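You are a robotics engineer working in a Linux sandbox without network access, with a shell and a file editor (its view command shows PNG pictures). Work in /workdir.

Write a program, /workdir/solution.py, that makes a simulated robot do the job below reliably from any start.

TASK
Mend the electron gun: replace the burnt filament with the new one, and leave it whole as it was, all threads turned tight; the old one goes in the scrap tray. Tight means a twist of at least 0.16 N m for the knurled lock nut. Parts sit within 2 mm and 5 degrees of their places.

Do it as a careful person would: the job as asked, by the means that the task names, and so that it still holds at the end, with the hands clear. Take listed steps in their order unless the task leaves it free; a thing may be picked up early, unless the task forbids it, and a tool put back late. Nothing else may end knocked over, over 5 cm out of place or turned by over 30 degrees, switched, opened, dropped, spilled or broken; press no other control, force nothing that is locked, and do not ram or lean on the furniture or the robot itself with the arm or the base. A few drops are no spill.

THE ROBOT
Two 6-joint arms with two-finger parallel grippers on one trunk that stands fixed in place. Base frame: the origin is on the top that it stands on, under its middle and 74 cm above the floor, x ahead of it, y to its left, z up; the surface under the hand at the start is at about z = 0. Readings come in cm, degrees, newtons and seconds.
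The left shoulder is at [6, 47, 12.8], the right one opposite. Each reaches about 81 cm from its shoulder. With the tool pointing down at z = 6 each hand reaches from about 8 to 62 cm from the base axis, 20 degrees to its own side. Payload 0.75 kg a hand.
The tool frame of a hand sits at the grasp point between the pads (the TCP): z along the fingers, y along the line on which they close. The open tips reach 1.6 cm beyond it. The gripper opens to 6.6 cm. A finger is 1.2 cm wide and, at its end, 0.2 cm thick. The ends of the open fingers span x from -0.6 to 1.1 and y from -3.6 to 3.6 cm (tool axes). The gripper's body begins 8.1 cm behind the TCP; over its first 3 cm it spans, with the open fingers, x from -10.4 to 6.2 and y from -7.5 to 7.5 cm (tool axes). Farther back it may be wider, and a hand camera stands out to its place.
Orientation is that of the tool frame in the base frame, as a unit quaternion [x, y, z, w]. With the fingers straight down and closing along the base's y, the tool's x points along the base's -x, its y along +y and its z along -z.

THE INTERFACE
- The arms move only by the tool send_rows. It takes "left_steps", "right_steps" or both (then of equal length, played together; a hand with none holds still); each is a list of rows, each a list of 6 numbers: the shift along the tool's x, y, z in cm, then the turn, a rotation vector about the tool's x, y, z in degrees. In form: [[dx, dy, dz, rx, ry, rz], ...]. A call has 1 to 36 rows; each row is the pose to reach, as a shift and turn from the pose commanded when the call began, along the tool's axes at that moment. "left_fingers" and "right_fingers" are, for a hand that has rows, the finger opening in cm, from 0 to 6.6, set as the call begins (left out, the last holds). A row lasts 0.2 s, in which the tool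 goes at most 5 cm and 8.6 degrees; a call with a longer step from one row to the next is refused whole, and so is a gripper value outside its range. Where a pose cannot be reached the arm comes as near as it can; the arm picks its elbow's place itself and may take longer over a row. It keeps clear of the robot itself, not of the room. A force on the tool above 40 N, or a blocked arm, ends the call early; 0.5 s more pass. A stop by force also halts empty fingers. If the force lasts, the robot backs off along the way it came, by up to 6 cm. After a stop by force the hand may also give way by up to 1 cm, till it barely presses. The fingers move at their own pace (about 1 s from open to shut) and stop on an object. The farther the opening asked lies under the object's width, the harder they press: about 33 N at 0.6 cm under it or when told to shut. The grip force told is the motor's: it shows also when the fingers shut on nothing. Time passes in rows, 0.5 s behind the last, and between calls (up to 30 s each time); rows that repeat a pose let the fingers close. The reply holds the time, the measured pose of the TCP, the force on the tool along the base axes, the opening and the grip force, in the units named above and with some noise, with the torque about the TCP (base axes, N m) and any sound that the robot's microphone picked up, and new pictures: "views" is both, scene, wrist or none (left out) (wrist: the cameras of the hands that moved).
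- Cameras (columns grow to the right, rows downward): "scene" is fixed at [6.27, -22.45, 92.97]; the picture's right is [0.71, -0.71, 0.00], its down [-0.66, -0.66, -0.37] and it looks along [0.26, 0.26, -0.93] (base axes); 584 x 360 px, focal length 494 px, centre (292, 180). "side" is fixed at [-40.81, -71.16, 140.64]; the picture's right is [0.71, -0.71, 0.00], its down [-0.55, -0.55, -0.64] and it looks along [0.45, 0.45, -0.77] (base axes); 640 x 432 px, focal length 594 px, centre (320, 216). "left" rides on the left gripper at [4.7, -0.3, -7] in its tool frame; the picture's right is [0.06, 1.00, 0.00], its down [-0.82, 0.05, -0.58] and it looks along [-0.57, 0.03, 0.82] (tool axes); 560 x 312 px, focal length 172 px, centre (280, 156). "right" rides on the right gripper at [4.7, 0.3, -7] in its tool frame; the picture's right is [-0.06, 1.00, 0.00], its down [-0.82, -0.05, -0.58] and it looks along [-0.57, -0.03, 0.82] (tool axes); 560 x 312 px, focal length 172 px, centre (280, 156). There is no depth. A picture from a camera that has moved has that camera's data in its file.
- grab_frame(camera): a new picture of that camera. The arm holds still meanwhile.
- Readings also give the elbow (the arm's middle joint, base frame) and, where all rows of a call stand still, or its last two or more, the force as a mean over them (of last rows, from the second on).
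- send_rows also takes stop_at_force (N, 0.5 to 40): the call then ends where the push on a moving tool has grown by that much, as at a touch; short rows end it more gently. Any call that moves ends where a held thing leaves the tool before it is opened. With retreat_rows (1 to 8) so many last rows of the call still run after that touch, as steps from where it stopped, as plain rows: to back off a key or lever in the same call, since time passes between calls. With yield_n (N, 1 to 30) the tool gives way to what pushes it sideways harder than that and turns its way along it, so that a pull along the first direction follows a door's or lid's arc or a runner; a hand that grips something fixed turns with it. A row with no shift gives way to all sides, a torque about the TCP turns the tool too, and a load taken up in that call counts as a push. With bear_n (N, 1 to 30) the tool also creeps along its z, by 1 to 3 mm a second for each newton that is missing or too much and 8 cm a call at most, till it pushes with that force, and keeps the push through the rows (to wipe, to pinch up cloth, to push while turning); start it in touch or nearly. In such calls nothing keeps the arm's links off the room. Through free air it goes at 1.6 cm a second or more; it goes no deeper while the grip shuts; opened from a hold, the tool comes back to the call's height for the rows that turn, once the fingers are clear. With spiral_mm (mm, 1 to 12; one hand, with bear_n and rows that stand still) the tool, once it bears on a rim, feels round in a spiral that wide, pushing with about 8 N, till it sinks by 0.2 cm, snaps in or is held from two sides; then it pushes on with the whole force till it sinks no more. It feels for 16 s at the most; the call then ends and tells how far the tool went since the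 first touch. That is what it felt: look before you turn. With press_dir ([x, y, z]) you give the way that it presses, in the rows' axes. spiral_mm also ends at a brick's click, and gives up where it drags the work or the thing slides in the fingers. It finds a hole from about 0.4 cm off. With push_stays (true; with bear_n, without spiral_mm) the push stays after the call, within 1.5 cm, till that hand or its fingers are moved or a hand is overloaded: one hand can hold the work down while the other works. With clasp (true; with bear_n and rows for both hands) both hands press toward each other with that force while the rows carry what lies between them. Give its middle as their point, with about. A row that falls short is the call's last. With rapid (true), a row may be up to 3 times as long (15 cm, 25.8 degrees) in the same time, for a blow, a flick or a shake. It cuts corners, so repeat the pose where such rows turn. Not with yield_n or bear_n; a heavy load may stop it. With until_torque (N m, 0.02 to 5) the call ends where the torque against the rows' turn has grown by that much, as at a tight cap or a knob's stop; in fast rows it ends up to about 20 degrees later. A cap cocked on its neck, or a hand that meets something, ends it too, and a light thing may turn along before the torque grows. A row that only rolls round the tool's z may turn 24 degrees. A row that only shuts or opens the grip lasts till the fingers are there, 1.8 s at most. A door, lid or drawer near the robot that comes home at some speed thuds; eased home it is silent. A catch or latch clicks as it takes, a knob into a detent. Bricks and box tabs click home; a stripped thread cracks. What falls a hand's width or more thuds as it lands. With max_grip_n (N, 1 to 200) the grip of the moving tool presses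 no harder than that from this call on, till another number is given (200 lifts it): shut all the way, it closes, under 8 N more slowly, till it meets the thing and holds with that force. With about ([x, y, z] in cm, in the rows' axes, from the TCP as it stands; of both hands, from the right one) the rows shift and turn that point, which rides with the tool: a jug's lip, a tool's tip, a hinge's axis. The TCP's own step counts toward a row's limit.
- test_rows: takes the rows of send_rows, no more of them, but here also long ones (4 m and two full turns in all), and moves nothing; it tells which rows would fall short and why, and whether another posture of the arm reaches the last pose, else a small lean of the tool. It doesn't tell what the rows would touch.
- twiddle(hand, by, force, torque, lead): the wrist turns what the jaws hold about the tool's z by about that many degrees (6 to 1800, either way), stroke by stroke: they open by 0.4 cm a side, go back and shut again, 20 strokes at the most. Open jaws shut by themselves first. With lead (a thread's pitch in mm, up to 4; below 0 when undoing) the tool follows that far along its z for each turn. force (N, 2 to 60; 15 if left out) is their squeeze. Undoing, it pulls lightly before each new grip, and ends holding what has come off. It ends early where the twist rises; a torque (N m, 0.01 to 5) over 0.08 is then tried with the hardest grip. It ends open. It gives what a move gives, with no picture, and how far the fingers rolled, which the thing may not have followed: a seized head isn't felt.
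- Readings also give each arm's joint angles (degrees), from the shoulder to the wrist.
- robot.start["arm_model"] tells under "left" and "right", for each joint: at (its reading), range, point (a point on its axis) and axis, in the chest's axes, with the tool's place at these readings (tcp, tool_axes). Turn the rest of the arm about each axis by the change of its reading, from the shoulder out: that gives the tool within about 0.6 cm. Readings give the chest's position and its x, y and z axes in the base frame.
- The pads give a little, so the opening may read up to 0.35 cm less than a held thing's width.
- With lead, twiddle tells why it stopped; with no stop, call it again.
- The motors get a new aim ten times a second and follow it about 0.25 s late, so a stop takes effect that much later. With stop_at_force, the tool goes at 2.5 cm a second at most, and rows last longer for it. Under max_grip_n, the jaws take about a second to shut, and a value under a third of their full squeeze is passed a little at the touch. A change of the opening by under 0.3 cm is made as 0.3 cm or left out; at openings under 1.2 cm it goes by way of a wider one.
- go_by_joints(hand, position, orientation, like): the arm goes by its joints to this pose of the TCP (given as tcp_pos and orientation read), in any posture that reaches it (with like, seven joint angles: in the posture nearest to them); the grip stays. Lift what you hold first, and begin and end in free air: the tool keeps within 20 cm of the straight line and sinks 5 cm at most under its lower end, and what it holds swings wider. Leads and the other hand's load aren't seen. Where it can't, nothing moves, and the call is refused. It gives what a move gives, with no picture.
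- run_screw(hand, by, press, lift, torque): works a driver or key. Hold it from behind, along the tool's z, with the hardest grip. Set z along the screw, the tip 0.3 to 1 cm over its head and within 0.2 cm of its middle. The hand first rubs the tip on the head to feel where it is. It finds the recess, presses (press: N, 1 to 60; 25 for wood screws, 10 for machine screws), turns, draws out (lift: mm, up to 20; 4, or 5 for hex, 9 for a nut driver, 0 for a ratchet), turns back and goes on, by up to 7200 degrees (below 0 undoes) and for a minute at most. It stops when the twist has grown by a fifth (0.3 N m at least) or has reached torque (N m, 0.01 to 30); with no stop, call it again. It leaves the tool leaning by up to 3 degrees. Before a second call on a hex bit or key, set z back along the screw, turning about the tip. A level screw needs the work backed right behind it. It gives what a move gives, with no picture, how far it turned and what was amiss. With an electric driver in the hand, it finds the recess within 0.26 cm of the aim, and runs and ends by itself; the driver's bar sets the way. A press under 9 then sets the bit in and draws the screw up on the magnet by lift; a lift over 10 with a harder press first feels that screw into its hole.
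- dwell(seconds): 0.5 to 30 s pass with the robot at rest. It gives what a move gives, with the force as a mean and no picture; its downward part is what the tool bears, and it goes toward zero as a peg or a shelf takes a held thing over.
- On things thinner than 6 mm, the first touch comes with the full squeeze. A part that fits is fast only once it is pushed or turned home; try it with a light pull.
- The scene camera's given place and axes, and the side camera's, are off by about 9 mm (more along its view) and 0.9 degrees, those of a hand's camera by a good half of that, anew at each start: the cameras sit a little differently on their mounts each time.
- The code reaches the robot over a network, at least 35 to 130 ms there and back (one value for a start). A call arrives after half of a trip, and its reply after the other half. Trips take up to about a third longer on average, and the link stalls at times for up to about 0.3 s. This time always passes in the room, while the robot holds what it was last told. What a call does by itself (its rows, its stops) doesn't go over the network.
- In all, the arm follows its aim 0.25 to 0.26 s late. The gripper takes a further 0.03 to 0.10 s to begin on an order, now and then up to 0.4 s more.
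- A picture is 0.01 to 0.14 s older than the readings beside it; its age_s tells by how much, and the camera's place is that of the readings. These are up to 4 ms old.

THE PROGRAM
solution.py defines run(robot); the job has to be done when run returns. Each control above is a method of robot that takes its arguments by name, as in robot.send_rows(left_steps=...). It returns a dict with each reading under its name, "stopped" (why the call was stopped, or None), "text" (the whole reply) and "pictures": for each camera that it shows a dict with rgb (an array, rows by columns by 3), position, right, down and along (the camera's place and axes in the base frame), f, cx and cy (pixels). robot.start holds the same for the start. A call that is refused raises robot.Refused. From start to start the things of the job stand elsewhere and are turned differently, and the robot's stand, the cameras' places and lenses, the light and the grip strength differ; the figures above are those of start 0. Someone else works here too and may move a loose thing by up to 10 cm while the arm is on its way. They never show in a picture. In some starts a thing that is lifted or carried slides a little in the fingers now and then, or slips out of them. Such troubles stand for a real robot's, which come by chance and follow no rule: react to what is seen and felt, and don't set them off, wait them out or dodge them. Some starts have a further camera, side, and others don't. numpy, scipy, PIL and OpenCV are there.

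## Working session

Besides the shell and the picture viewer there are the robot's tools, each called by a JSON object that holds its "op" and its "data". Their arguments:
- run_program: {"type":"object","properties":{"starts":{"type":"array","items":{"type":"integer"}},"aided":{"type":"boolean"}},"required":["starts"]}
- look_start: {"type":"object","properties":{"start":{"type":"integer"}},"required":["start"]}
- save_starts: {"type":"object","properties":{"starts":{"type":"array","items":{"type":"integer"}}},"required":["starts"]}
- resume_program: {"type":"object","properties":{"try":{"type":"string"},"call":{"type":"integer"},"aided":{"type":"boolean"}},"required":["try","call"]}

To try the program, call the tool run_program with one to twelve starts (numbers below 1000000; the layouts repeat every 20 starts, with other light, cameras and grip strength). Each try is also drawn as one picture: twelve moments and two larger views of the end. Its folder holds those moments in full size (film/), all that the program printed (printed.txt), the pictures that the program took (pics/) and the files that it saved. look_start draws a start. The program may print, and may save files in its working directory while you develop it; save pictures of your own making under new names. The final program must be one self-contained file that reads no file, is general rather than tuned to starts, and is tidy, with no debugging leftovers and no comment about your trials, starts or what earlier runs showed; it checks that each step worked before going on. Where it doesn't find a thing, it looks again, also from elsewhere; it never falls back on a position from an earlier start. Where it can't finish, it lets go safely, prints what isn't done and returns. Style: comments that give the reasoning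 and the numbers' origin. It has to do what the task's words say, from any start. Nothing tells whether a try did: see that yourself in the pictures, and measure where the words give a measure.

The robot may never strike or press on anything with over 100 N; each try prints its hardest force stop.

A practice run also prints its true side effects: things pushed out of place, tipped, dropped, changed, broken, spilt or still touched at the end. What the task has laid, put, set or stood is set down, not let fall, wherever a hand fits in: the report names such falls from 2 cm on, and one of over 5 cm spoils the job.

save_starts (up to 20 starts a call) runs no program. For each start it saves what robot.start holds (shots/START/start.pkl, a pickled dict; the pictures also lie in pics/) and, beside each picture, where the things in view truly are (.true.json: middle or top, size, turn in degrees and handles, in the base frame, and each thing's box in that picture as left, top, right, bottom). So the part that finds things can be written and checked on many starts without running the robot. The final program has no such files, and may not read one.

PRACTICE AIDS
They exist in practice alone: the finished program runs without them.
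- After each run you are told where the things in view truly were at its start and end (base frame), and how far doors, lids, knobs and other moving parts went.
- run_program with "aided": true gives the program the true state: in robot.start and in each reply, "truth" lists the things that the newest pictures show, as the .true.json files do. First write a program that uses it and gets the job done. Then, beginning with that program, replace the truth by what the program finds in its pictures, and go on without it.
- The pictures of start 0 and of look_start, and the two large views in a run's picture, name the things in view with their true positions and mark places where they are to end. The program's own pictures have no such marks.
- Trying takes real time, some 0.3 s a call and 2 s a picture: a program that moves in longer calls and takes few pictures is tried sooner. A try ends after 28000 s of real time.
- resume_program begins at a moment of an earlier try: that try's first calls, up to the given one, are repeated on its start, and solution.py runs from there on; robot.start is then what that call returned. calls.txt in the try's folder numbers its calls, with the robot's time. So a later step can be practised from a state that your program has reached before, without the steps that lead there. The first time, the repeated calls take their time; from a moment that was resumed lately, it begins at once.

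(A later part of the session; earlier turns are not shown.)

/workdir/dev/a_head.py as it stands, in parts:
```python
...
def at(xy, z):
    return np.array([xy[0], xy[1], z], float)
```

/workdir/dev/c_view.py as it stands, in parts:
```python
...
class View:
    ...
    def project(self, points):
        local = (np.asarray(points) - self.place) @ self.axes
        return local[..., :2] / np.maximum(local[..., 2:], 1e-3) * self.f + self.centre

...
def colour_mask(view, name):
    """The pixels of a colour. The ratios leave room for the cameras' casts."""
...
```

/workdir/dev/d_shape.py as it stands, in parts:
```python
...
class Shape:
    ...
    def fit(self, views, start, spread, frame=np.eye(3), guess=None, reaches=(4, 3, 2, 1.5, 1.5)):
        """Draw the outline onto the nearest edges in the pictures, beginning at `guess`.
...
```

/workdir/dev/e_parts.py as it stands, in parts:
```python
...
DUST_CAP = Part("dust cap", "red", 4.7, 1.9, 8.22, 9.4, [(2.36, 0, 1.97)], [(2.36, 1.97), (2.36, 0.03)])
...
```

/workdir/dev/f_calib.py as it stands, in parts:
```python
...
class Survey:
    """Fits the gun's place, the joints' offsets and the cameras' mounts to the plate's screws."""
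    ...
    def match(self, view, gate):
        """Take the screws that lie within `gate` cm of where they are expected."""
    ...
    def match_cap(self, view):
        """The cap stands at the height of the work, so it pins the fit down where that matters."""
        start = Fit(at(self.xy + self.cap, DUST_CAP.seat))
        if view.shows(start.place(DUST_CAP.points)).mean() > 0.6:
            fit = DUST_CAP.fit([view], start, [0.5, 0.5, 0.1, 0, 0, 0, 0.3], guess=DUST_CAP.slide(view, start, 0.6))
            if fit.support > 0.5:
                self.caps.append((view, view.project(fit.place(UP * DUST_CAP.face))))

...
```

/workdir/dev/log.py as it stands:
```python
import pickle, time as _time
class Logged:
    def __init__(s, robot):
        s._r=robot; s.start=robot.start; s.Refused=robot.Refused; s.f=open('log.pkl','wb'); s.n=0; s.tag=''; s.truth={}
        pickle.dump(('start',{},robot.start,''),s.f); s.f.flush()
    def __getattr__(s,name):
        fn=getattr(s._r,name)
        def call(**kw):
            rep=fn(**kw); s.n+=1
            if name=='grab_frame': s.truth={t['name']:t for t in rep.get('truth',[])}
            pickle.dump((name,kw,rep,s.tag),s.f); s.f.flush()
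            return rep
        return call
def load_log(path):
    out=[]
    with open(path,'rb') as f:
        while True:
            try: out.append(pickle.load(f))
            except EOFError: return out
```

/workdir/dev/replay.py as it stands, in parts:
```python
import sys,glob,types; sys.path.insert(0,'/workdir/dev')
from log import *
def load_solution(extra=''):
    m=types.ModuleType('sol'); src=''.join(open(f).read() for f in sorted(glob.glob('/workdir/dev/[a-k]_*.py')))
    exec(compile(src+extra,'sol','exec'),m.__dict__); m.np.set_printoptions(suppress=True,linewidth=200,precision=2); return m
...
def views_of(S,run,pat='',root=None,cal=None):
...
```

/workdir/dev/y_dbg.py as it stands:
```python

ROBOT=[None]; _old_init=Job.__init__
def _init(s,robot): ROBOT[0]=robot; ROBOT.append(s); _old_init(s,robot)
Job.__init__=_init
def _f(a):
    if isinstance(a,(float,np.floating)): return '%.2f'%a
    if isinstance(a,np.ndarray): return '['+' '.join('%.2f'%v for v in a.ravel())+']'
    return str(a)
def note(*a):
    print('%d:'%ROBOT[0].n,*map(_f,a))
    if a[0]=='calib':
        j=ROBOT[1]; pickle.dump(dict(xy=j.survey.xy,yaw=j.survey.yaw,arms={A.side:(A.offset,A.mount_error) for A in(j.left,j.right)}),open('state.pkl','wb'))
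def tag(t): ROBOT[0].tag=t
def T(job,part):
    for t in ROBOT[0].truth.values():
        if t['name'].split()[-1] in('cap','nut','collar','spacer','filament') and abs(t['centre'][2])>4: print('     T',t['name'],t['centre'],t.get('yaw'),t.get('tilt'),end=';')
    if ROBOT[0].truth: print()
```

View /tmp/m.png

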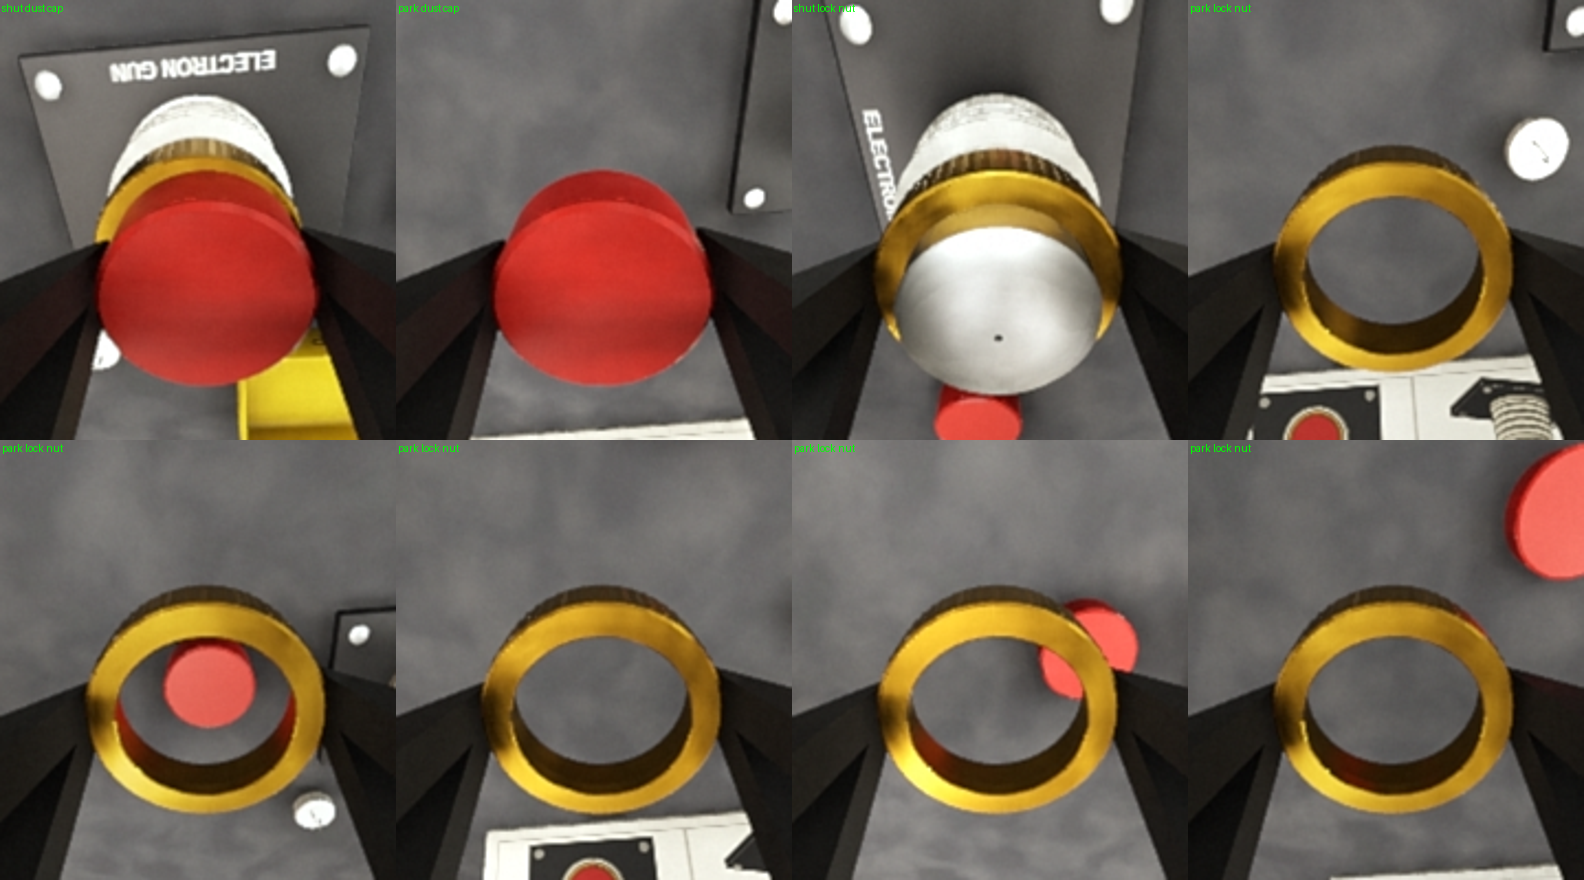

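```bash
cd /workdir && cat > /tmp/t.py <<'EOF'
import sys,time; sys.path.insert(0,'/workdir/dev')
from replay import *; from mont import *
S=load_solution('\ndef note(*a):pass\ndef tag(t):pass'); np=S.np
V=views_of(S,'016_start0'); C=V[:24]; st=pickle.load(open('runs/016_start0/state.pkl','rb'))
sv=S.Survey(st['xy']); sv.yaw=st['yaw']
for v in C: sv.match(v,.6)
def rep():
    t=time.time(); e=sv.fit(); print('%.1fs'%(time.time()-t),sv.xy,sv.cap,round(sv.yaw,2),len(sv.sights),np.median(e).round(2),e.max().round(2))
    for a in(C[0].arm,C[-1].arm): print('   ',a.offset,a.mount_error)
    return e
rep(); rep(); e=rep(); i=0
for v,w,p in sv.sights: print(C.index(v),w,e[i:i+len(w)],end=' | '); i+=len(w)
print()
for v in C: sv.match_cap(v)
rep(); rep()
cap=S.at(sv.xy+sv.cap,S.DUST_CAP.seat+S.DUST_CAP.face)
for v,p in sv.caps: print(C.index(v),v.project(cap)-p,end=' ')
print()
P=[v for v in V if v.tag=='park lock nut']
for a,b in zip(P,P[1:]):
    m=S.colour_mask(a,'brass')[80:200,220:340]; n=S.colour_mask(b,'brass')[80:200,220:340]; print((m^n).sum(),end=' ')
EOF
python3 /tmp/t.py
```

```text
0.5s [22.29 -0.24] [-0. -0.] 0.57 24 0.2 1.15
    [-0.61  0.29 -0.02 -0.11  2.98 -1.28] [-0.45 -0.49  0.68 -0.    0.26  0.13]
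    [ 0.9   0.06 -0.11 -0.81  0.34  1.06] [ 0.04 -0.06  0.31  0.33  0.4   0.07]
0.2s [22.29 -0.24] [-0. -0.] 0.57 24 0.2 1.15
    [-0.61  0.29 -0.02 -0.11  2.98 -1.28] [-0.45 -0.49  0.68 -0.    0.26  0.13]
    [ 0.9   0.06 -0.11 -0.81  0.34  1.06] [ 0.04 -0.06  0.31  0.33  0.4   0.07]
0.2s [22.29 -0.24] [-0. -0.] 0.57 24 0.2 1.15
    [-0.61  0.29 -0.02 -0.11  2.98 -1.28] [-0.45 -0.49  0.68 -0.    0.26  0.13]
    [ 0.9   0.06 -0.11 -0.81  0.34  1.06] [ 0.04 -0.06  0.31  0.33  0.4   0.07]
0 [0 1 2 3] [0.15 0.36 0.08 0.1 ] | 1 [0 1 2 3] [0.16 0.16 0.32 0.24] | 2 [0 1 2] [0.25 0.23 0.22] | 3 [1 3] [0.24 0.27] | 4 [0 1 2 3] [0.19 0.45 0.17 0.15] | 5 [0 3] [0.05 0.05] | 6 [0 1 2 3] [0.28 0.13 0.28 0.33] | 7 [0 1 2 3] [0.19 0.1  0.37 0.23] | 8 [0 1 2] [0.54 0.43 0.33] | 9 [0 1 2] [0.7  0.19 0.22] | 10 [0 1 2] [0.29 0.2  0.12] | 11 [0 1 2 3] [0.16 0.28 0.23 0.21] | 12 [0 1 2 3] [0.15 0.11 0.12 0.07] | 13 [0 1 2 3] [0.09 0.11 0.1  0.14] | 14 [1 3] [0.15 0.38] | 15 [0 2] [0.2  0.33] | 16 [0 1 2 3] [0.39 0.37 1.15 0.04] | 17 [1 2] [0.09 0.28] | 18 [0 1 2 3] [0.11 0.25 0.2  0.22] | 19 [0 1 2 3] [0.2  0.24 0.16 0.15] | 20 [0 1 3] [0.22 0.29 0.24] | 21 [0 3] [0.1  0.08] | 22 [0 1 3] [0.14 0.15 0.21] | 23 [0 1 2 3] [0.39 0.17 0.02 0.15] | 
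0.6s [22.41 -0.31] [0.03 0.11] 0.54 24 0.31 1.48
    [-0.7   0.11  0.09 -0.14  2.77 -1.36] [-0.44 -0.43  0.77  0.17  0.19  0.13]
    [ 0.64 -0.05 -0.01 -0.69  0.33  0.82] [ 0.02 -0.19  0.32 -0.04  0.46  0.07]
0.1s [22.41 -0.31] [0.03 0.11] 0.54 24 0.31 1.48
    [-0.7   0.11  0.09 -0.14  2.77 -1.36] [-0.44 -0.43  0.77  0.17  0.19  0.13]
    [ 0.64 -0.05 -0.01 -0.69  0.33  0.82] [ 0.02 -0.19  0.32 -0.04  0.46  0.07]
0 [ 0.4  -0.26] 1 [0.49 0.09] 2 [ 0.14 -0.21] 3 [-0.48 -0.2 ] 4 [-0.28 -0.59] 5 [0.19 0.61] 6 [0.74 0.25] 7 [0.94 0.06] 11 [0.22 0.08] 12 [-0.82  0.05] 13 [-0.69  0.11] 14 [-0.26  0.03] 15 [ 0.4  -0.51] 16 [-0.   -0.16] 17 [0.17 0.38] 18 [-0.7   0.42] 19 [-0.19 -0.02] 23 [-0.48  0.22] 
560 356 397 394 302 331 244 367 423 276 149 281 951 172 213 170 290 
```

```bash
cd /workdir; ls dev; wc -l dev/*.py; cat dev/mk.sh
```

```text
a_head.py
b_arm.py
build.sh
c_view.py
d_shape.py
e_parts.py
f_calib.py
g_room.py
h_job.py
k_run.py
log.py
mk.sh
mont.py
old
replay.py
tags.py
x_dev.py
y_dbg.py
   53 dev/a_head.py
  208 dev/b_arm.py
  115 dev/c_view.py
  164 dev/d_shape.py
   37 dev/e_parts.py
  118 dev/f_calib.py
  101 dev/g_room.py
  433 dev/h_job.py
    5 dev/k_run.py
   19 dev/log.py
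   27 dev/mont.py
   30 dev/replay.py
    7 dev/tags.py
   50 dev/x_dev.py
   17 dev/y_dbg.py
 1384 total
#!/bin/bash
# dev build of the real program (with logging); mk.sh final strips the debugging lines
cd /workdir
if [ "$1" = final ]; then cat dev/[a-k]_*.py | grep -v '#D$' > solution.py; else cat dev/[a-k]_*.py dev/log.py dev/y_dbg.py $1 > solution.py; fi
python3 -m py_compile solution.py && rm -rf __pycache__
```

```bash
cd /workdir/dev; cat a_head.py b_arm.py
```

```text
import itertools

import cv2
import numpy as np
from scipy import ndimage
from scipy.optimize import least_squares
from scipy.spatial.transform import Rotation

UP = np.array([0.0, 0.0, 1.0])
DOWN = np.diag([-1.0, 1.0, -1.0])   # tool axes with the fingers down, closing along y
TIP = 1.6                           # the fingertips reach this far beyond the TCP
OPEN = 6.6                          # the widest opening


class Trouble(Exception):
    """A step did not work."""


class Dropped(Trouble):
    """The held part left the fingers."""


def turn(rotvec):
    """Rotation matrix of a rotation vector in degrees."""
    return cv2.Rodrigues(np.radians(np.asarray(rotvec, float)))[0]


def angles(matrix):
    """Rotation vector, in degrees, of a rotation matrix."""
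    return Rotation.from_matrix(matrix).as_rotvec(degrees=True)


def upright(yaw):
    """Tool axes with the fingers down and the hand camera looking towards `yaw`."""
    return turn(UP * yaw) @ DOWN


def heading(R):
    """The yaw of tool axes, as `upright` takes it."""
    return np.degrees(np.arctan2(-R[0, 1], R[1, 1]))


def unit(v):
    return v / np.linalg.norm(v, axis=-1, keepdims=True)


def wrap(angle, period=360.0):
    return (angle + period / 2) % period - period / 2


def at(xy, z):
    return np.array([xy[0], xy[1], z], float)


# ------------------------------------------------------------------ the arms

class Arm:
    """One arm, steered in joint space so that friction and offsets can be made up for."""

    JOINTS = [0, 1, 3, 4, 5, 6]     # the third of the seven readings is a dummy
    # A joint trails its aim by this many degrees while it slides (friction over stiffness).
    SLACK = np.array([0.23, 0.58, 0.42, 0.15, 0.12, 0.25])
    # The joints' travel in an approach: well over their slack, and nearly straight down.
    STROKE = np.array([0.8, 1.2, 1.4, 0.8, -2.6, 1.2])

    def __init__(self, robot, side):
        self.robot, self.side = robot, side
        self.sign = 1 if side == "right" else -1
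        model = robot.start["arm_model"][side]
        chest = at((0, 0), robot.start["chest position"][2])
        self.zero = np.array(model["at"])[self.JOINTS]
        self.limits = np.array(model["range"])[self.JOINTS]
        self.axes = unit(np.array(model["axis"])[self.JOINTS])
        self.points = np.array(model["point"])[self.JOINTS] + chest
        self.home = np.array(model["tcp"]) + chest, Rotation.from_matrix(np.array(model["tool_axes"]).T).as_matrix()
        self.offset = np.zeros(6)               # true joint angle minus its reading
        self.take(robot.start)
        self.aim = self.q.copy()                # the commanded pose, as joint angles
        self.bias = np.zeros(6)                 # aim minus angle at which a joint feels no pull
        self.trim = np.zeros(6)                 # what the last approaches fell short by
        picture = robot.start["pictures"][side]
        p, R = self.home
        self.mount = R.T @ (picture["position"] - p), R.T @ camera_axes(picture)
        self.mount_error = np.zeros(6)          # the camera's shift and turn, in tool axes

    def fk(self, q, jacobian=False):
        R, t, lines = np.eye(3), np.zeros(3), []
        for axis, point, angle in zip(self.axes, self.points, q - self.zero):
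            lines.append((R @ axis, R @ point + t))
            step = turn(axis * angle)
            t = t + R @ (point - step @ point)
            R = R @ step
        p = R @ self.home[0] + t
        if not jacobian:
            return p, R @ self.home[1]
        axes, points = np.array(lines).transpose(1, 0, 2)
        return p, R @ self.home[1], np.vstack([np.radians(np.cross(axes, p - points)).T, axes.T])

    def ik(self, p, R, q):
        """Joint angles near q that give the pose, or None."""
        q = np.array(q, float)
        for _ in range(40):
            here, axes, J = self.fk(q, True)
            miss = np.r_[p - here, angles(R @ axes.T)]
            if np.abs(miss).max() < 1e-3:
                return q
            step = np.linalg.solve(J.T @ J + 1e-6 * np.eye(6), J.T @ miss)
            q += step / max(1.0, np.abs(step).max() / 15)
        return None

    def take(self, reply):
        """Keep a reply's readings. The TCP is told more finely than the joints, so it sets q."""
        self.reply = reply
        q = np.array(reply[self.side + "_joint angles"])[self.JOINTS]
        p, R, J = self.fk(q, True)
        self.q = q + np.linalg.solve(J[:3].T @ J[:3] + 0.1 * np.eye(6),
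                                     J[:3].T @ (np.array(reply[self.side + "_tcp_pos"]) - p))
        self.force = np.array(reply.get(self.side + "_mean force", reply[self.side + "_force"]))
        self.torque = np.array(reply[self.side + "_ft_torque"])
        self.width = reply[self.side + "_width"]

    @property
    def pose(self):
        """Where the tool truly is."""
        return self.fk(self.q + self.offset)

    def solve(self, p, R, seed=None):
        """Joint readings at which the tool truly has this pose, or None if out of reach."""
        q = self.ik(p, R, (self.q if seed is None else seed) + self.offset)
        if q is None:
            return None
        q = q - self.offset
        q[5] = wrap(q[5])
        # Below 22 degrees the elbow is nearly stretched and the rows start to fall short.
        if q[2] < 22 or (q < self.limits[:, 0] + 3).any() or (q > self.limits[:, 1] - 3).any():
            return None
        return q

    def send(self, aims, fingers=None, **options):
        """Play commanded joint angles as rows. False if a stop that the options ask for ended them."""
        for first in range(0, len(aims), 36):
            p0, R0 = self.fk(self.aim)
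            batch = aims[first:first + 36]
            rows = [np.r_[R0.T @ (p - p0), angles(R0.T @ R)].tolist() for p, R in map(self.fk, batch)]
            call = {self.side + "_steps": rows, **options}
            if fingers is not None and first == 0:
                call[self.side + "_fingers"] = float(min(fingers, OPEN))
            self.take(self.robot.send_rows(**call))
            why = self.reply["stopped"] or ("out of reach" if "out of reach" in self.reply["text"] else None)
            if why:
                # After a stop the robot takes the measured pose as the commanded one.
                self.aim, self.bias, self.trim = self.q.copy(), np.zeros(6), np.zeros(6)
                if "left the tool" in why:
                    raise Dropped(f"the part left the {self.side} hand")
                if options:
                    return False
                raise Trouble(f"the {self.side} arm was stopped: {why}")
            self.aim = np.array(batch[-1])
        return True

    def track(self, path, fingers=None):
        """Lead the joints along a path: each aim runs ahead by the slack of the way it moves."""
        start, lead, aims = self.q, self.aim - self.q, []
        way = np.zeros(6)
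        for k, q in enumerate(path):
            ahead = path[min(k + 2, len(path) - 1)] - (path[k - 1] if k else start)
            way = np.where(np.abs(ahead) > 0.05, np.sign(ahead), way)
            new = self.bias + way * self.SLACK
            if k == 0 and np.abs(new - lead).max() > 0.5:
                aims.append(start + lead + 0.8 * (new - lead))      # take up the slack first
            aims.append(q + new)
        self.send(aims + aims[-1:], fingers)
        slid = np.abs(path[-1] - path[max(0, len(path) - 5)]) > 0.4
        self.bias += slid * 0.5 * np.clip(path[-1] - self.q, -0.5, 0.5)

    def line(self, p, R, step=2.5):
        """Joint path of a straight move that eases out, which makes its end repeatable."""
        goal, (p0, R0) = self.solve(p, R), self.pose
        if goal is None:
            raise Trouble(f"the {self.side} arm cannot reach {np.round(p, 1)}")
        # The roll is counted on the last joint, so that it goes the way that has room.
        roll = goal[5] - self.q[5]
        unrolled = self.fk(np.r_[goal[:5], self.q[5]] + self.offset)[1]
        swing = angles(unrolled @ R0.T)
        length = max(np.linalg.norm(p - p0) / step, (np.linalg.norm(swing) + abs(roll)) / 7)
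        speeds = [0.5] + [1.0] * int(np.ceil(length - 2)) + [0.75, 0.5, 0.25, 0.08]
        path, q = [], self.q
        for share in np.cumsum(speeds) / np.sum(speeds):
            q = self.ik(p0 + share * (p - p0), turn(swing * share) @ R0, q + self.offset)
            if q is None or q[2] < 16:
                raise Trouble(f"the {self.side} arm cannot go straight to {np.round(p, 1)}")
            q = q - self.offset
            path.append(q + [0, 0, 0, 0, 0, share * roll])
        return path

    def move(self, p, R=None, step=2.5, fingers=None):
        self.track(self.line(np.asarray(p, float), self.pose[1] if R is None else R, step), fingers)

    def approach(self, p, R, within=0.04, tries=5):
        """Come down on a pose, and again with the miss taken off until it is near enough.

        Small steps make the joints stick and slip by a millimetre, but the same eased stroke,
        in which every joint slides, ends alike to 0.3 mm. It starts about 2 cm higher.
        """
        goal = self.solve(p, R)
        if goal is None:
            raise Trouble(f"the {self.side} arm cannot reach {np.round(p, 1)}")
        slack = self.SLACK * np.sign(self.STROKE)
        for attempt in range(tries):
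            back = self.line(*self.fk(goal - self.STROKE + self.offset))
            aims = [q + self.bias - slack * min(1, (k + 1) / 2) for k, q in enumerate(back)]
            aims += [goal - self.STROKE * s ** 2 + self.bias + slack + self.trim
                     for s in np.r_[np.linspace(1, 0, 10), 0]]
            self.send(aims)
            self.trim += (0.8 if attempt == 0 else 0.6) * np.clip(goal - self.q, -0.7, 0.7)
            miss = p - self.pose[0]
            if np.linalg.norm(miss[:2]) < within and abs(miss[2]) < 3 * within:
                break
        return miss

    def roll(self, by, rise=0.0, step=7.0, **options):
        """Turn about the tool's own axis, to the left as seen from above, and rise meanwhile."""
        p, R = self.fk(self.aim + self.offset)
        end = self.ik(p + UP * rise, R, self.aim + self.offset) - self.offset
        end[5] += by * np.sign(self.axes[5] @ self.home[1][:, 2]) * -1
        shares = np.linspace(0, 1, int(np.ceil(abs(by) / step)) + 1)[1:]
        return self.send([self.aim + (end - self.aim) * s for s in shares], **options)

    def shift(self, by, step=0.25):
        """Go on by a short way with the lead of the joints kept as it is."""
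        p, R = self.fk(self.aim + self.offset)
        count = int(np.ceil(np.linalg.norm(by) / step)) + 1
        shares = 1 - np.linspace(1, 0, count + 1)[1:] ** 1.5
        self.send([self.ik(p + s * np.asarray(by), R, self.aim + self.offset) - self.offset for s in shares])

    def lower(self, z, step=0.2):
        """Go on down, step by step, till the TCP is at z or something bears it. True if it is borne.

        The arm gives 1 mm under 2 N, so a touch shows as both a lag and a rise of the force.
        """
        start, sent, free = self.pose[0][2], 0.0, self.force[2]
        while self.pose[0][2] > z + 0.03 and sent < start - z + 0.6:
            self.shift(-UP * step)
            sent += step
            lag = sent - (start - self.pose[0][2])
            if lag > 0.15 and self.force[2] - free > 3.0 or lag > 0.45:
                return True
            if lag < 0.1:
                free = (free + self.force[2]) / 2
        return False

    def relax(self):
        """Take the lead off all joints, so that the hand neither pushes nor pulls."""
        self.send([self.q + self.bias] * 2)

    def fingers(self, opening):
        self.send([self.aim] * 2, fingers=opening)

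    def look(self):
        return HandView(self.robot.grab_frame(camera=self.side)["pictures"][self.side], self)
```

```bash
cd /workdir/dev; cat c_view.py d_shape.py e_parts.py
```

```text
# ------------------------------------------------------------------ pictures

def camera_axes(picture):
    return Rotation.from_matrix(np.array([picture[k] for k in ("right", "down", "along")]).T).as_matrix()


class View:
    """A picture with the place and axes of its camera."""

    def __init__(self, picture):
        self.rgb = np.asarray(picture["rgb"])[..., :3]
        self.smooth = cv2.GaussianBlur(self.rgb.astype(np.float32), (0, 0), 0.5)
        self.f = picture["f"]
        self.centre = np.array([picture["cx"], picture["cy"]]) - 0.5    # pixels count from their middles
        self.place, self.axes = np.array(picture["position"], float), camera_axes(picture)

    def project(self, points):
        local = (np.asarray(points) - self.place) @ self.axes
        return local[..., :2] / np.maximum(local[..., 2:], 1e-3) * self.f + self.centre

    def ray(self, pixels):
        flat = (np.asarray(pixels, float) - self.centre) / self.f
        return unit(np.concatenate([flat, np.ones(flat.shape[:-1] + (1,))], -1) @ self.axes.T)

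    def on_level(self, pixels, z):
        """Where the pixels' rays meet the height z."""
        rays = self.ray(pixels)
        return self.place + rays * (z - self.place[2]) / np.minimum(rays[..., 2:], -1e-3)

    def scale(self, point):
        """Pixels to the centimetre at a point."""
        return self.f / ((np.asarray(point) - self.place) @ self.axes[:, 2])

    def inside(self, pixels, margin=0):
        height, width = self.rgb.shape[:2]
        return ((pixels >= margin) & (pixels <= np.array([width, height]) - 1 - margin)).all(-1)

    def sample(self, pixels, image=None):
        """The picture's values between its pixels; `pixels` is a table of (column, row)."""
        return cv2.remap(self.smooth if image is None else image, np.asarray(pixels, np.float32), None,
                         cv2.INTER_LINEAR, borderMode=cv2.BORDER_REPLICATE)

    def shows(self, points):
        return self.inside(self.project(points), 3) & ((points - self.place) @ self.axes[:, 2] > 1)


class HandView(View):
    """A hand camera's picture; its place follows the arm's calibration."""

    def __init__(self, picture, arm):
        super().__init__(picture)
        self.arm = arm
        R = self.axes @ arm.mount[1].T
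        self.q = arm.ik(self.place - R @ arm.mount[0], R, arm.q)
        self.width = arm.width
        self.update()

    def update(self):
        arm = self.arm
        self.tcp, self.tool = arm.fk(self.q + arm.offset)
        self.place = self.tcp + self.tool @ (arm.mount[0] + arm.mount_error[:3])
        self.axes = self.tool @ turn(arm.mount_error[3:]) @ arm.mount[1]

    def shows(self, points):
        """Also leaves out what lies behind the fingers, judged where a ray passes their tips."""
        eye, local = (self.place - self.tcp) @ self.tool, (points - self.tcp) @ self.tool
        share = np.minimum(1, (TIP + 0.2 - eye[2]) / np.maximum(local[..., 2:] - eye[2], 1e-3))
        x, y, _ = np.moveaxis(eye + share * (local - eye), -1, 0)
        y = np.abs(y) - self.width / 2
        return super().shows(points) & ((y < -0.08) | (x > 0.9 + 0.15 * y))


def patches(mask, least=4):
    """The pixels (column, row) of each connected patch of a mask."""
    labels, _ = ndimage.label(mask)
    for k, box in enumerate(ndimage.find_objects(labels)):
        rows, columns = np.nonzero(labels[box] == k + 1)
        if len(rows) >= least:
            yield np.c_[columns + box[1].start, rows + box[0].start]


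def colour_mask(view, name):
    """The pixels of a colour. The ratios leave room for the cameras' casts."""
    r, g, b = view.smooth.transpose(2, 0, 1)
    mat = np.percentile(view.smooth.mean(2), 45)
    return {"red": (r > 60) & (r > 1.55 * g) & (r > 1.5 * b) & (g < 1.35 * b + 10),
            "copper": (r > 90) & (r > 1.15 * g) & (g > 1.12 * b) & (r > 1.45 * b),
            "brass": (r > 70) & (g > 0.6 * r) & (g < 1.15 * r) & (b < 0.68 * g),
            "brown": (r > 1.1 * mat) & (r > 1.13 * b) & (r < 1.6 * b) & (r > g) & (g > b),
            "blue": (b > 70) & (b > 1.45 * r) & (b > 1.15 * g),
            "bright": (np.minimum(r, b) > min(1.45 * mat + 25, 190))}[name]


def bright_spots(view):
    """Middles and areas of the small bright patches that have an even, dark ground all round."""
    grey = view.rgb.min(2).astype(np.float32)
    ground = cv2.morphologyEx(cv2.GaussianBlur(grey, (0, 0), 1), cv2.MORPH_OPEN, np.ones((27, 27)))
    found = []
    for pixels in patches(grey > 1.35 * ground + 30, 10):
        low, high = pixels.min(0) - 4, pixels.max(0) + 5
        if len(pixels) > 600 or not view.inside(np.array([low, high])).all():
            continue
        window = grey[low[1]:high[1], low[0]:high[0]]
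        core = np.zeros(window.shape, bool)
        core[tuple((pixels - low).T[::-1])] = True
        near = ndimage.binary_dilation(core, iterations=2)
        ring = window[ndimage.binary_dilation(near) & ~near]
        dark, bright = np.median(ring), np.median(window[core])
        if np.abs(np.percentile(ring, [4, 96]) - dark).max() > 0.3 * (bright - dark):
            continue
        share = np.clip((window - dark) / (bright - dark) / 0.6 - 0.2, 0, 1) * near
        found.append([*(low + ndimage.center_of_mass(share)[::-1]), share.sum()])
    return np.array(found).reshape(-1, 3)



# ------------------------------------------------------------------ fitting turned parts to pictures

def circle(count):
    angle = (np.arange(count) + 0.5) * 2 * np.pi / count
    return np.c_[np.cos(angle), np.sin(angle), np.zeros(count)]


class Fit:
    """A part's pose: the middle of its underside and its axes, and how well the pictures agree.

    The swell is the number of pixels by which glare makes the part seem larger.
    """

    def __init__(self, p, R=np.eye(3), swell=0.0, support=0.0):
        self.p, self.R, self.swell, self.support = np.array(p, float), R, swell, support

    @property
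    def tilt(self):
        return np.degrees(np.arccos(np.clip(self.R[2, 2], -1, 1)))

    @property
    def yaw(self):
        return np.degrees(np.arctan2(self.R[1, 0], self.R[0, 0]))

    def place(self, points):
        return self.p + np.asarray(points) @ self.R.T

    def moved(self, change, frame=np.eye(3)):
        return Fit(self.p + frame @ change[:3], turn(frame @ change[3:6]) @ self.R, self.swell + change[6])

    def within(self, p, R):
        """This pose as seen from the frame (p, R)."""
        return Fit((self.p - p) @ R, R.T @ self.R, self.swell, self.support)

    def carried(self, p, R):
        """This pose, given in the frame (p, R), as seen from the base."""
        return Fit(p + R @ self.p, R @ self.R, self.swell, self.support)


class Shape:
    """What shows of a turned part.

    solids: the cylinders (radius, from, to) that hide things.
    rims: its edges (radius, height) or (radius, height, x); a hole has a radius below zero.
    wires: dark strokes (from, to) that stand out against the first solid's top.
    """

    def __init__(self, solids, rims, wires=()):
        self.solids = solids
        points, along = [], []
        for radius, height, *x in rims:
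            ring = circle(int(26 * abs(radius)) + 10)
            points.append(abs(radius) * ring + [sum(x), 0, height])
            along.append(np.sign(radius) * np.cross(UP, ring))
        count = sum(map(len, points))
        for start, end in np.array(wires, float):
            points.append(np.linspace(start, end, 11)[1:-1])
            along.append(np.tile(unit(end - start), (9, 1)))
        self.points, self.along = np.vstack(points), np.vstack(along)
        self.wire = np.arange(len(self.points)) >= count

    def hidden(self, eye):
        points, way = self.points, eye - self.points
        hidden = np.zeros(len(points), bool)
        nearest = -(points[:, :2] * way[:, :2]).sum(1) / np.maximum((way[:, :2] ** 2).sum(1), 1e-9)
        for radius, low, high in self.solids:
            ends = np.sort((np.array([low, high]) - points[:, 2:]) / way[:, 2:], axis=1)
            start = np.maximum(ends[:, 0], 0.01)
            passing = points + np.clip(nearest, start, ends[:, 1])[:, None] * way
            hidden |= (ends[:, 1] > start) & (np.linalg.norm(passing[:, :2], axis=1) < radius + 0.01)
        radius, _, top = self.solids[0]
        behind = points + (top - points[:, 2:]) / way[:, 2:] * way
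        return hidden | self.wire & ((np.linalg.norm(behind[:, :2], axis=1) > radius - 0.15) | (eye[2] < top))

    def outline(self, view, fit):
        """Which points show, their pixels and the outward normals of their edges."""
        points = fit.place(self.points)
        which = np.flatnonzero(view.shows(points) & ~self.hidden((view.place - fit.p) @ fit.R))
        pixels = view.project(points[which])
        along = view.project(points[which] + 0.01 * self.along[which] @ fit.R.T) - pixels
        return which, pixels, unit(along[:, ::-1] * [-1, 1] + 1e-9)

    def fit(self, views, start, spread, frame=np.eye(3), guess=None, reaches=(4, 3, 2, 1.5, 1.5)):
        """Draw the outline onto the nearest edges in the pictures, beginning at `guess`.

        `spread` tells how far the pose may be from `start` along and about the axes of `frame`,
        and how much it may swell.
        """
        spread, change, support = np.maximum(spread, 1e-3), np.zeros(7), 0.0
        if guess is not None:
            change[:6] = np.r_[(guess.p - start.p) @ frame, angles(guess.R @ start.R.T) @ frame]
        for reach in reaches:
            fit, found = start.moved(change, frame), []
            nudged = [start.moved(change + 0.01 * step, frame) for step in np.eye(7)[:6]]
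            for view in views:
                which, pixels, normals = self.outline(view, fit)
                if len(which) < 8:
                    continue
                rim = ~self.wire[which]
                slopes = [((view.project(n.place(self.points[which])) - pixels) * normals).sum(1) / 0.01
                          for n in nudged]
                miss, sure = find_edges(view, pixels + fit.swell * normals * rim[:, None], normals, reach, rim)
                found.append(np.c_[np.array(slopes).T, rim, miss, sure])
            if not found:
                break
            found = np.vstack(found)
            rows, miss, sure, step = found[:, :7], found[:, 7], found[:, 8], np.zeros(7)
            for _ in range(4):
                # Neighbouring points err alike, so each counts as if it were off by 0.6 pixels.
                weighted = rows.T * sure / (1 + ((miss - rows @ step) / (0.3 * reach)) ** 2) ** 2 / 0.6 ** 2
                step = np.linalg.solve(weighted @ rows + np.diag(spread ** -2.0),
                                       weighted @ miss - change / spread ** 2)
            change += step
            support = np.mean((np.abs(miss - rows @ step) < 0.6) * sure)
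        fit = start.moved(change, frame)
        fit.support = support
        return fit

    def slide(self, view, start, reach):
        """The pose within `reach` cm, at the same height, whose rims lie best on edges."""
        which, pixels, normals = self.outline(view, start)
        rim = ~self.wire[which]
        if rim.sum() < 8:
            return start
        middle = start.place(self.points[which]).mean(0)
        count = int(reach * view.scale(middle) / 1.2) + 1
        shifts = 1.2 * (np.indices((2 * count + 1,) * 2).reshape(2, -1).T[:, None] - count)
        outer, inner = (view.sample(shifts + pixels[rim] + side * normals[rim]) for side in (1, -1))
        slope = np.linalg.norm(outer - inner, axis=2)
        best = shifts[np.argmax((slope / (slope + 40)).mean(1)), 0]
        return Fit(start.p + view.on_level(view.project(middle) + best, middle[2]) - middle, start.R, start.swell)

    def spin(self, views, start):
        """Turn the pose about its axis till the wires lie on the darkest strokes; also how clear that is."""
        spins = np.arange(-90, 90, 3)
        shifts = 0.7 * (np.indices((5, 5)).reshape(2, -1).T[:, None] - 2)
        score = np.zeros(len(spins))
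        for view in views:
            dark = cv2.morphologyEx(view.smooth.mean(2), cv2.MORPH_BLACKHAT, np.ones((5, 5)))
            for k, spin in enumerate(spins):
                which, pixels, _ = self.outline(view, Fit(start.p, start.R @ turn(UP * spin)))
                if self.wire[which].any():
                    score[k] += np.sqrt(view.sample(shifts + pixels[self.wire[which]], dark)).sum(1).max()
        best = spins[np.argmax(score)]
        rival = score[np.abs(wrap(spins - best, 180)) > 35].max()
        return Fit(start.p, start.R @ turn(UP * best), start.swell), score.max() / (rival + 1e-6)


def find_edges(view, pixels, normals, reach, rim):
    """How far along each normal the nearest edge (or dark stroke, if not `rim`) lies, and how sure it is."""
    steps = np.arange(-np.ceil(reach * 4) - 8, np.ceil(reach * 4) + 9) / 4
    profile = view.sample(pixels[:, None] + steps[:, None] * normals[:, None])
    grey = profile.mean(2)
    response = np.where(rim[:, None], np.linalg.norm(profile[:, 9:-5] - profile[:, 5:-9], axis=2),
                        2 * (np.minimum(grey[:, :-14], grey[:, 14:]) - grey[:, 7:-7]))
    steps, inner = steps[8:-8], response[:, 1:-1]
    peaks = inner * ((inner >= response[:, :-2]) & (inner >= response[:, 2:]))
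    best = np.argmax(peaks / (1 + (steps / reach) ** 2), axis=1)
    height = peaks[np.arange(len(best)), best]
    # The middle of a peak's upper part is steadier than its very top.
    share = (np.maximum(inner - 0.6 * height[:, None], 0) + 1e-9) * (np.abs(steps - steps[best, None]) < 1.1)
    return (share * steps).sum(1) / share.sum(1), np.clip((height - 4) / 10, 0, 1)


# ------------------------------------------------------------------ the parts of the gun

class Part(Shape):
    """A loose part. Heights are those of its underside, in cm.

    width: across the wall that the fingers take; grip: the TCP's height over the underside;
    seat: where it sits on the gun; mouth: where it first meets what guides it there;
    foot: how far its pins reach below it.
    """

    def __init__(self, name, colour, width, grip, seat, mouth, solids, rims, wires=(), foot=0.0):
        super().__init__(solids, rims, wires)
        self.plain = Shape(solids, rims)
        self.name, self.colour, self.width, self.grip = name, colour, width, grip
        self.seat, self.mouth, self.foot = seat, mouth, foot
        self.radius, _, self.face = solids[0]
        self.height = self.points[:, 2].max()


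POST_TOP = 7.22
PIN, PIN_X = 0.8, 0.5       # the filament's pins: their length and their distance from its axis
WIRES = [((x, 0, 0.8), (x, 0, 1.4)) for x in (PIN_X, -PIN_X)] + [((x, 0, 1.4), (0, 0, 2.17)) for x in (PIN_X, -PIN_X)]
DISC = dict(width=2.6, grip=1.75, seat=POST_TOP, mouth=POST_TOP + PIN, solids=[(1.29, 0, 0.8)],
            rims=[(1.29, 0.8), (1.29, 0)], wires=WIRES, foot=PIN)

DUST_CAP = Part("dust cap", "red", 4.7, 1.9, 8.22, 9.4, [(2.36, 0, 1.97)], [(2.36, 1.97), (2.36, 0.03)])
NUT = Part("lock nut", "brass", 5.4, 1.9, 6.42, 8.1, [(2.7, 0, 1.77)], [(2.7, 1.77), (-2.03, 1.77), (2.7, 0.05)])
GRID_CAP = Part("grid cap", "bright", 4.0, 2.4, POST_TOP, 8.95, [(2.0, 0, 2.03), (2.22, 0, 0.42)],
                [(2.0, 2.03), (2.22, 0.42), (-0.08, 2.43)])
# The copper spacer rides on the collar and is as wide, so the fingers take both at once.
COLLAR = Part("centring collar", "copper", 3.4, 1.9, POST_TOP, 8.05, [(1.68, 0, 1.68)],
              [(1.68, 1.68), (-1.22, 1.68), (1.68, 0)])
OLD = Part("burnt filament", "brown", **DISC)
NEW = Part("new filament", "bright", **DISC)
POST = Shape([(2.17, -2, 0)], [(2.17, 0), (-0.235, 0, PIN_X), (-0.235, 0, -PIN_X)])
```

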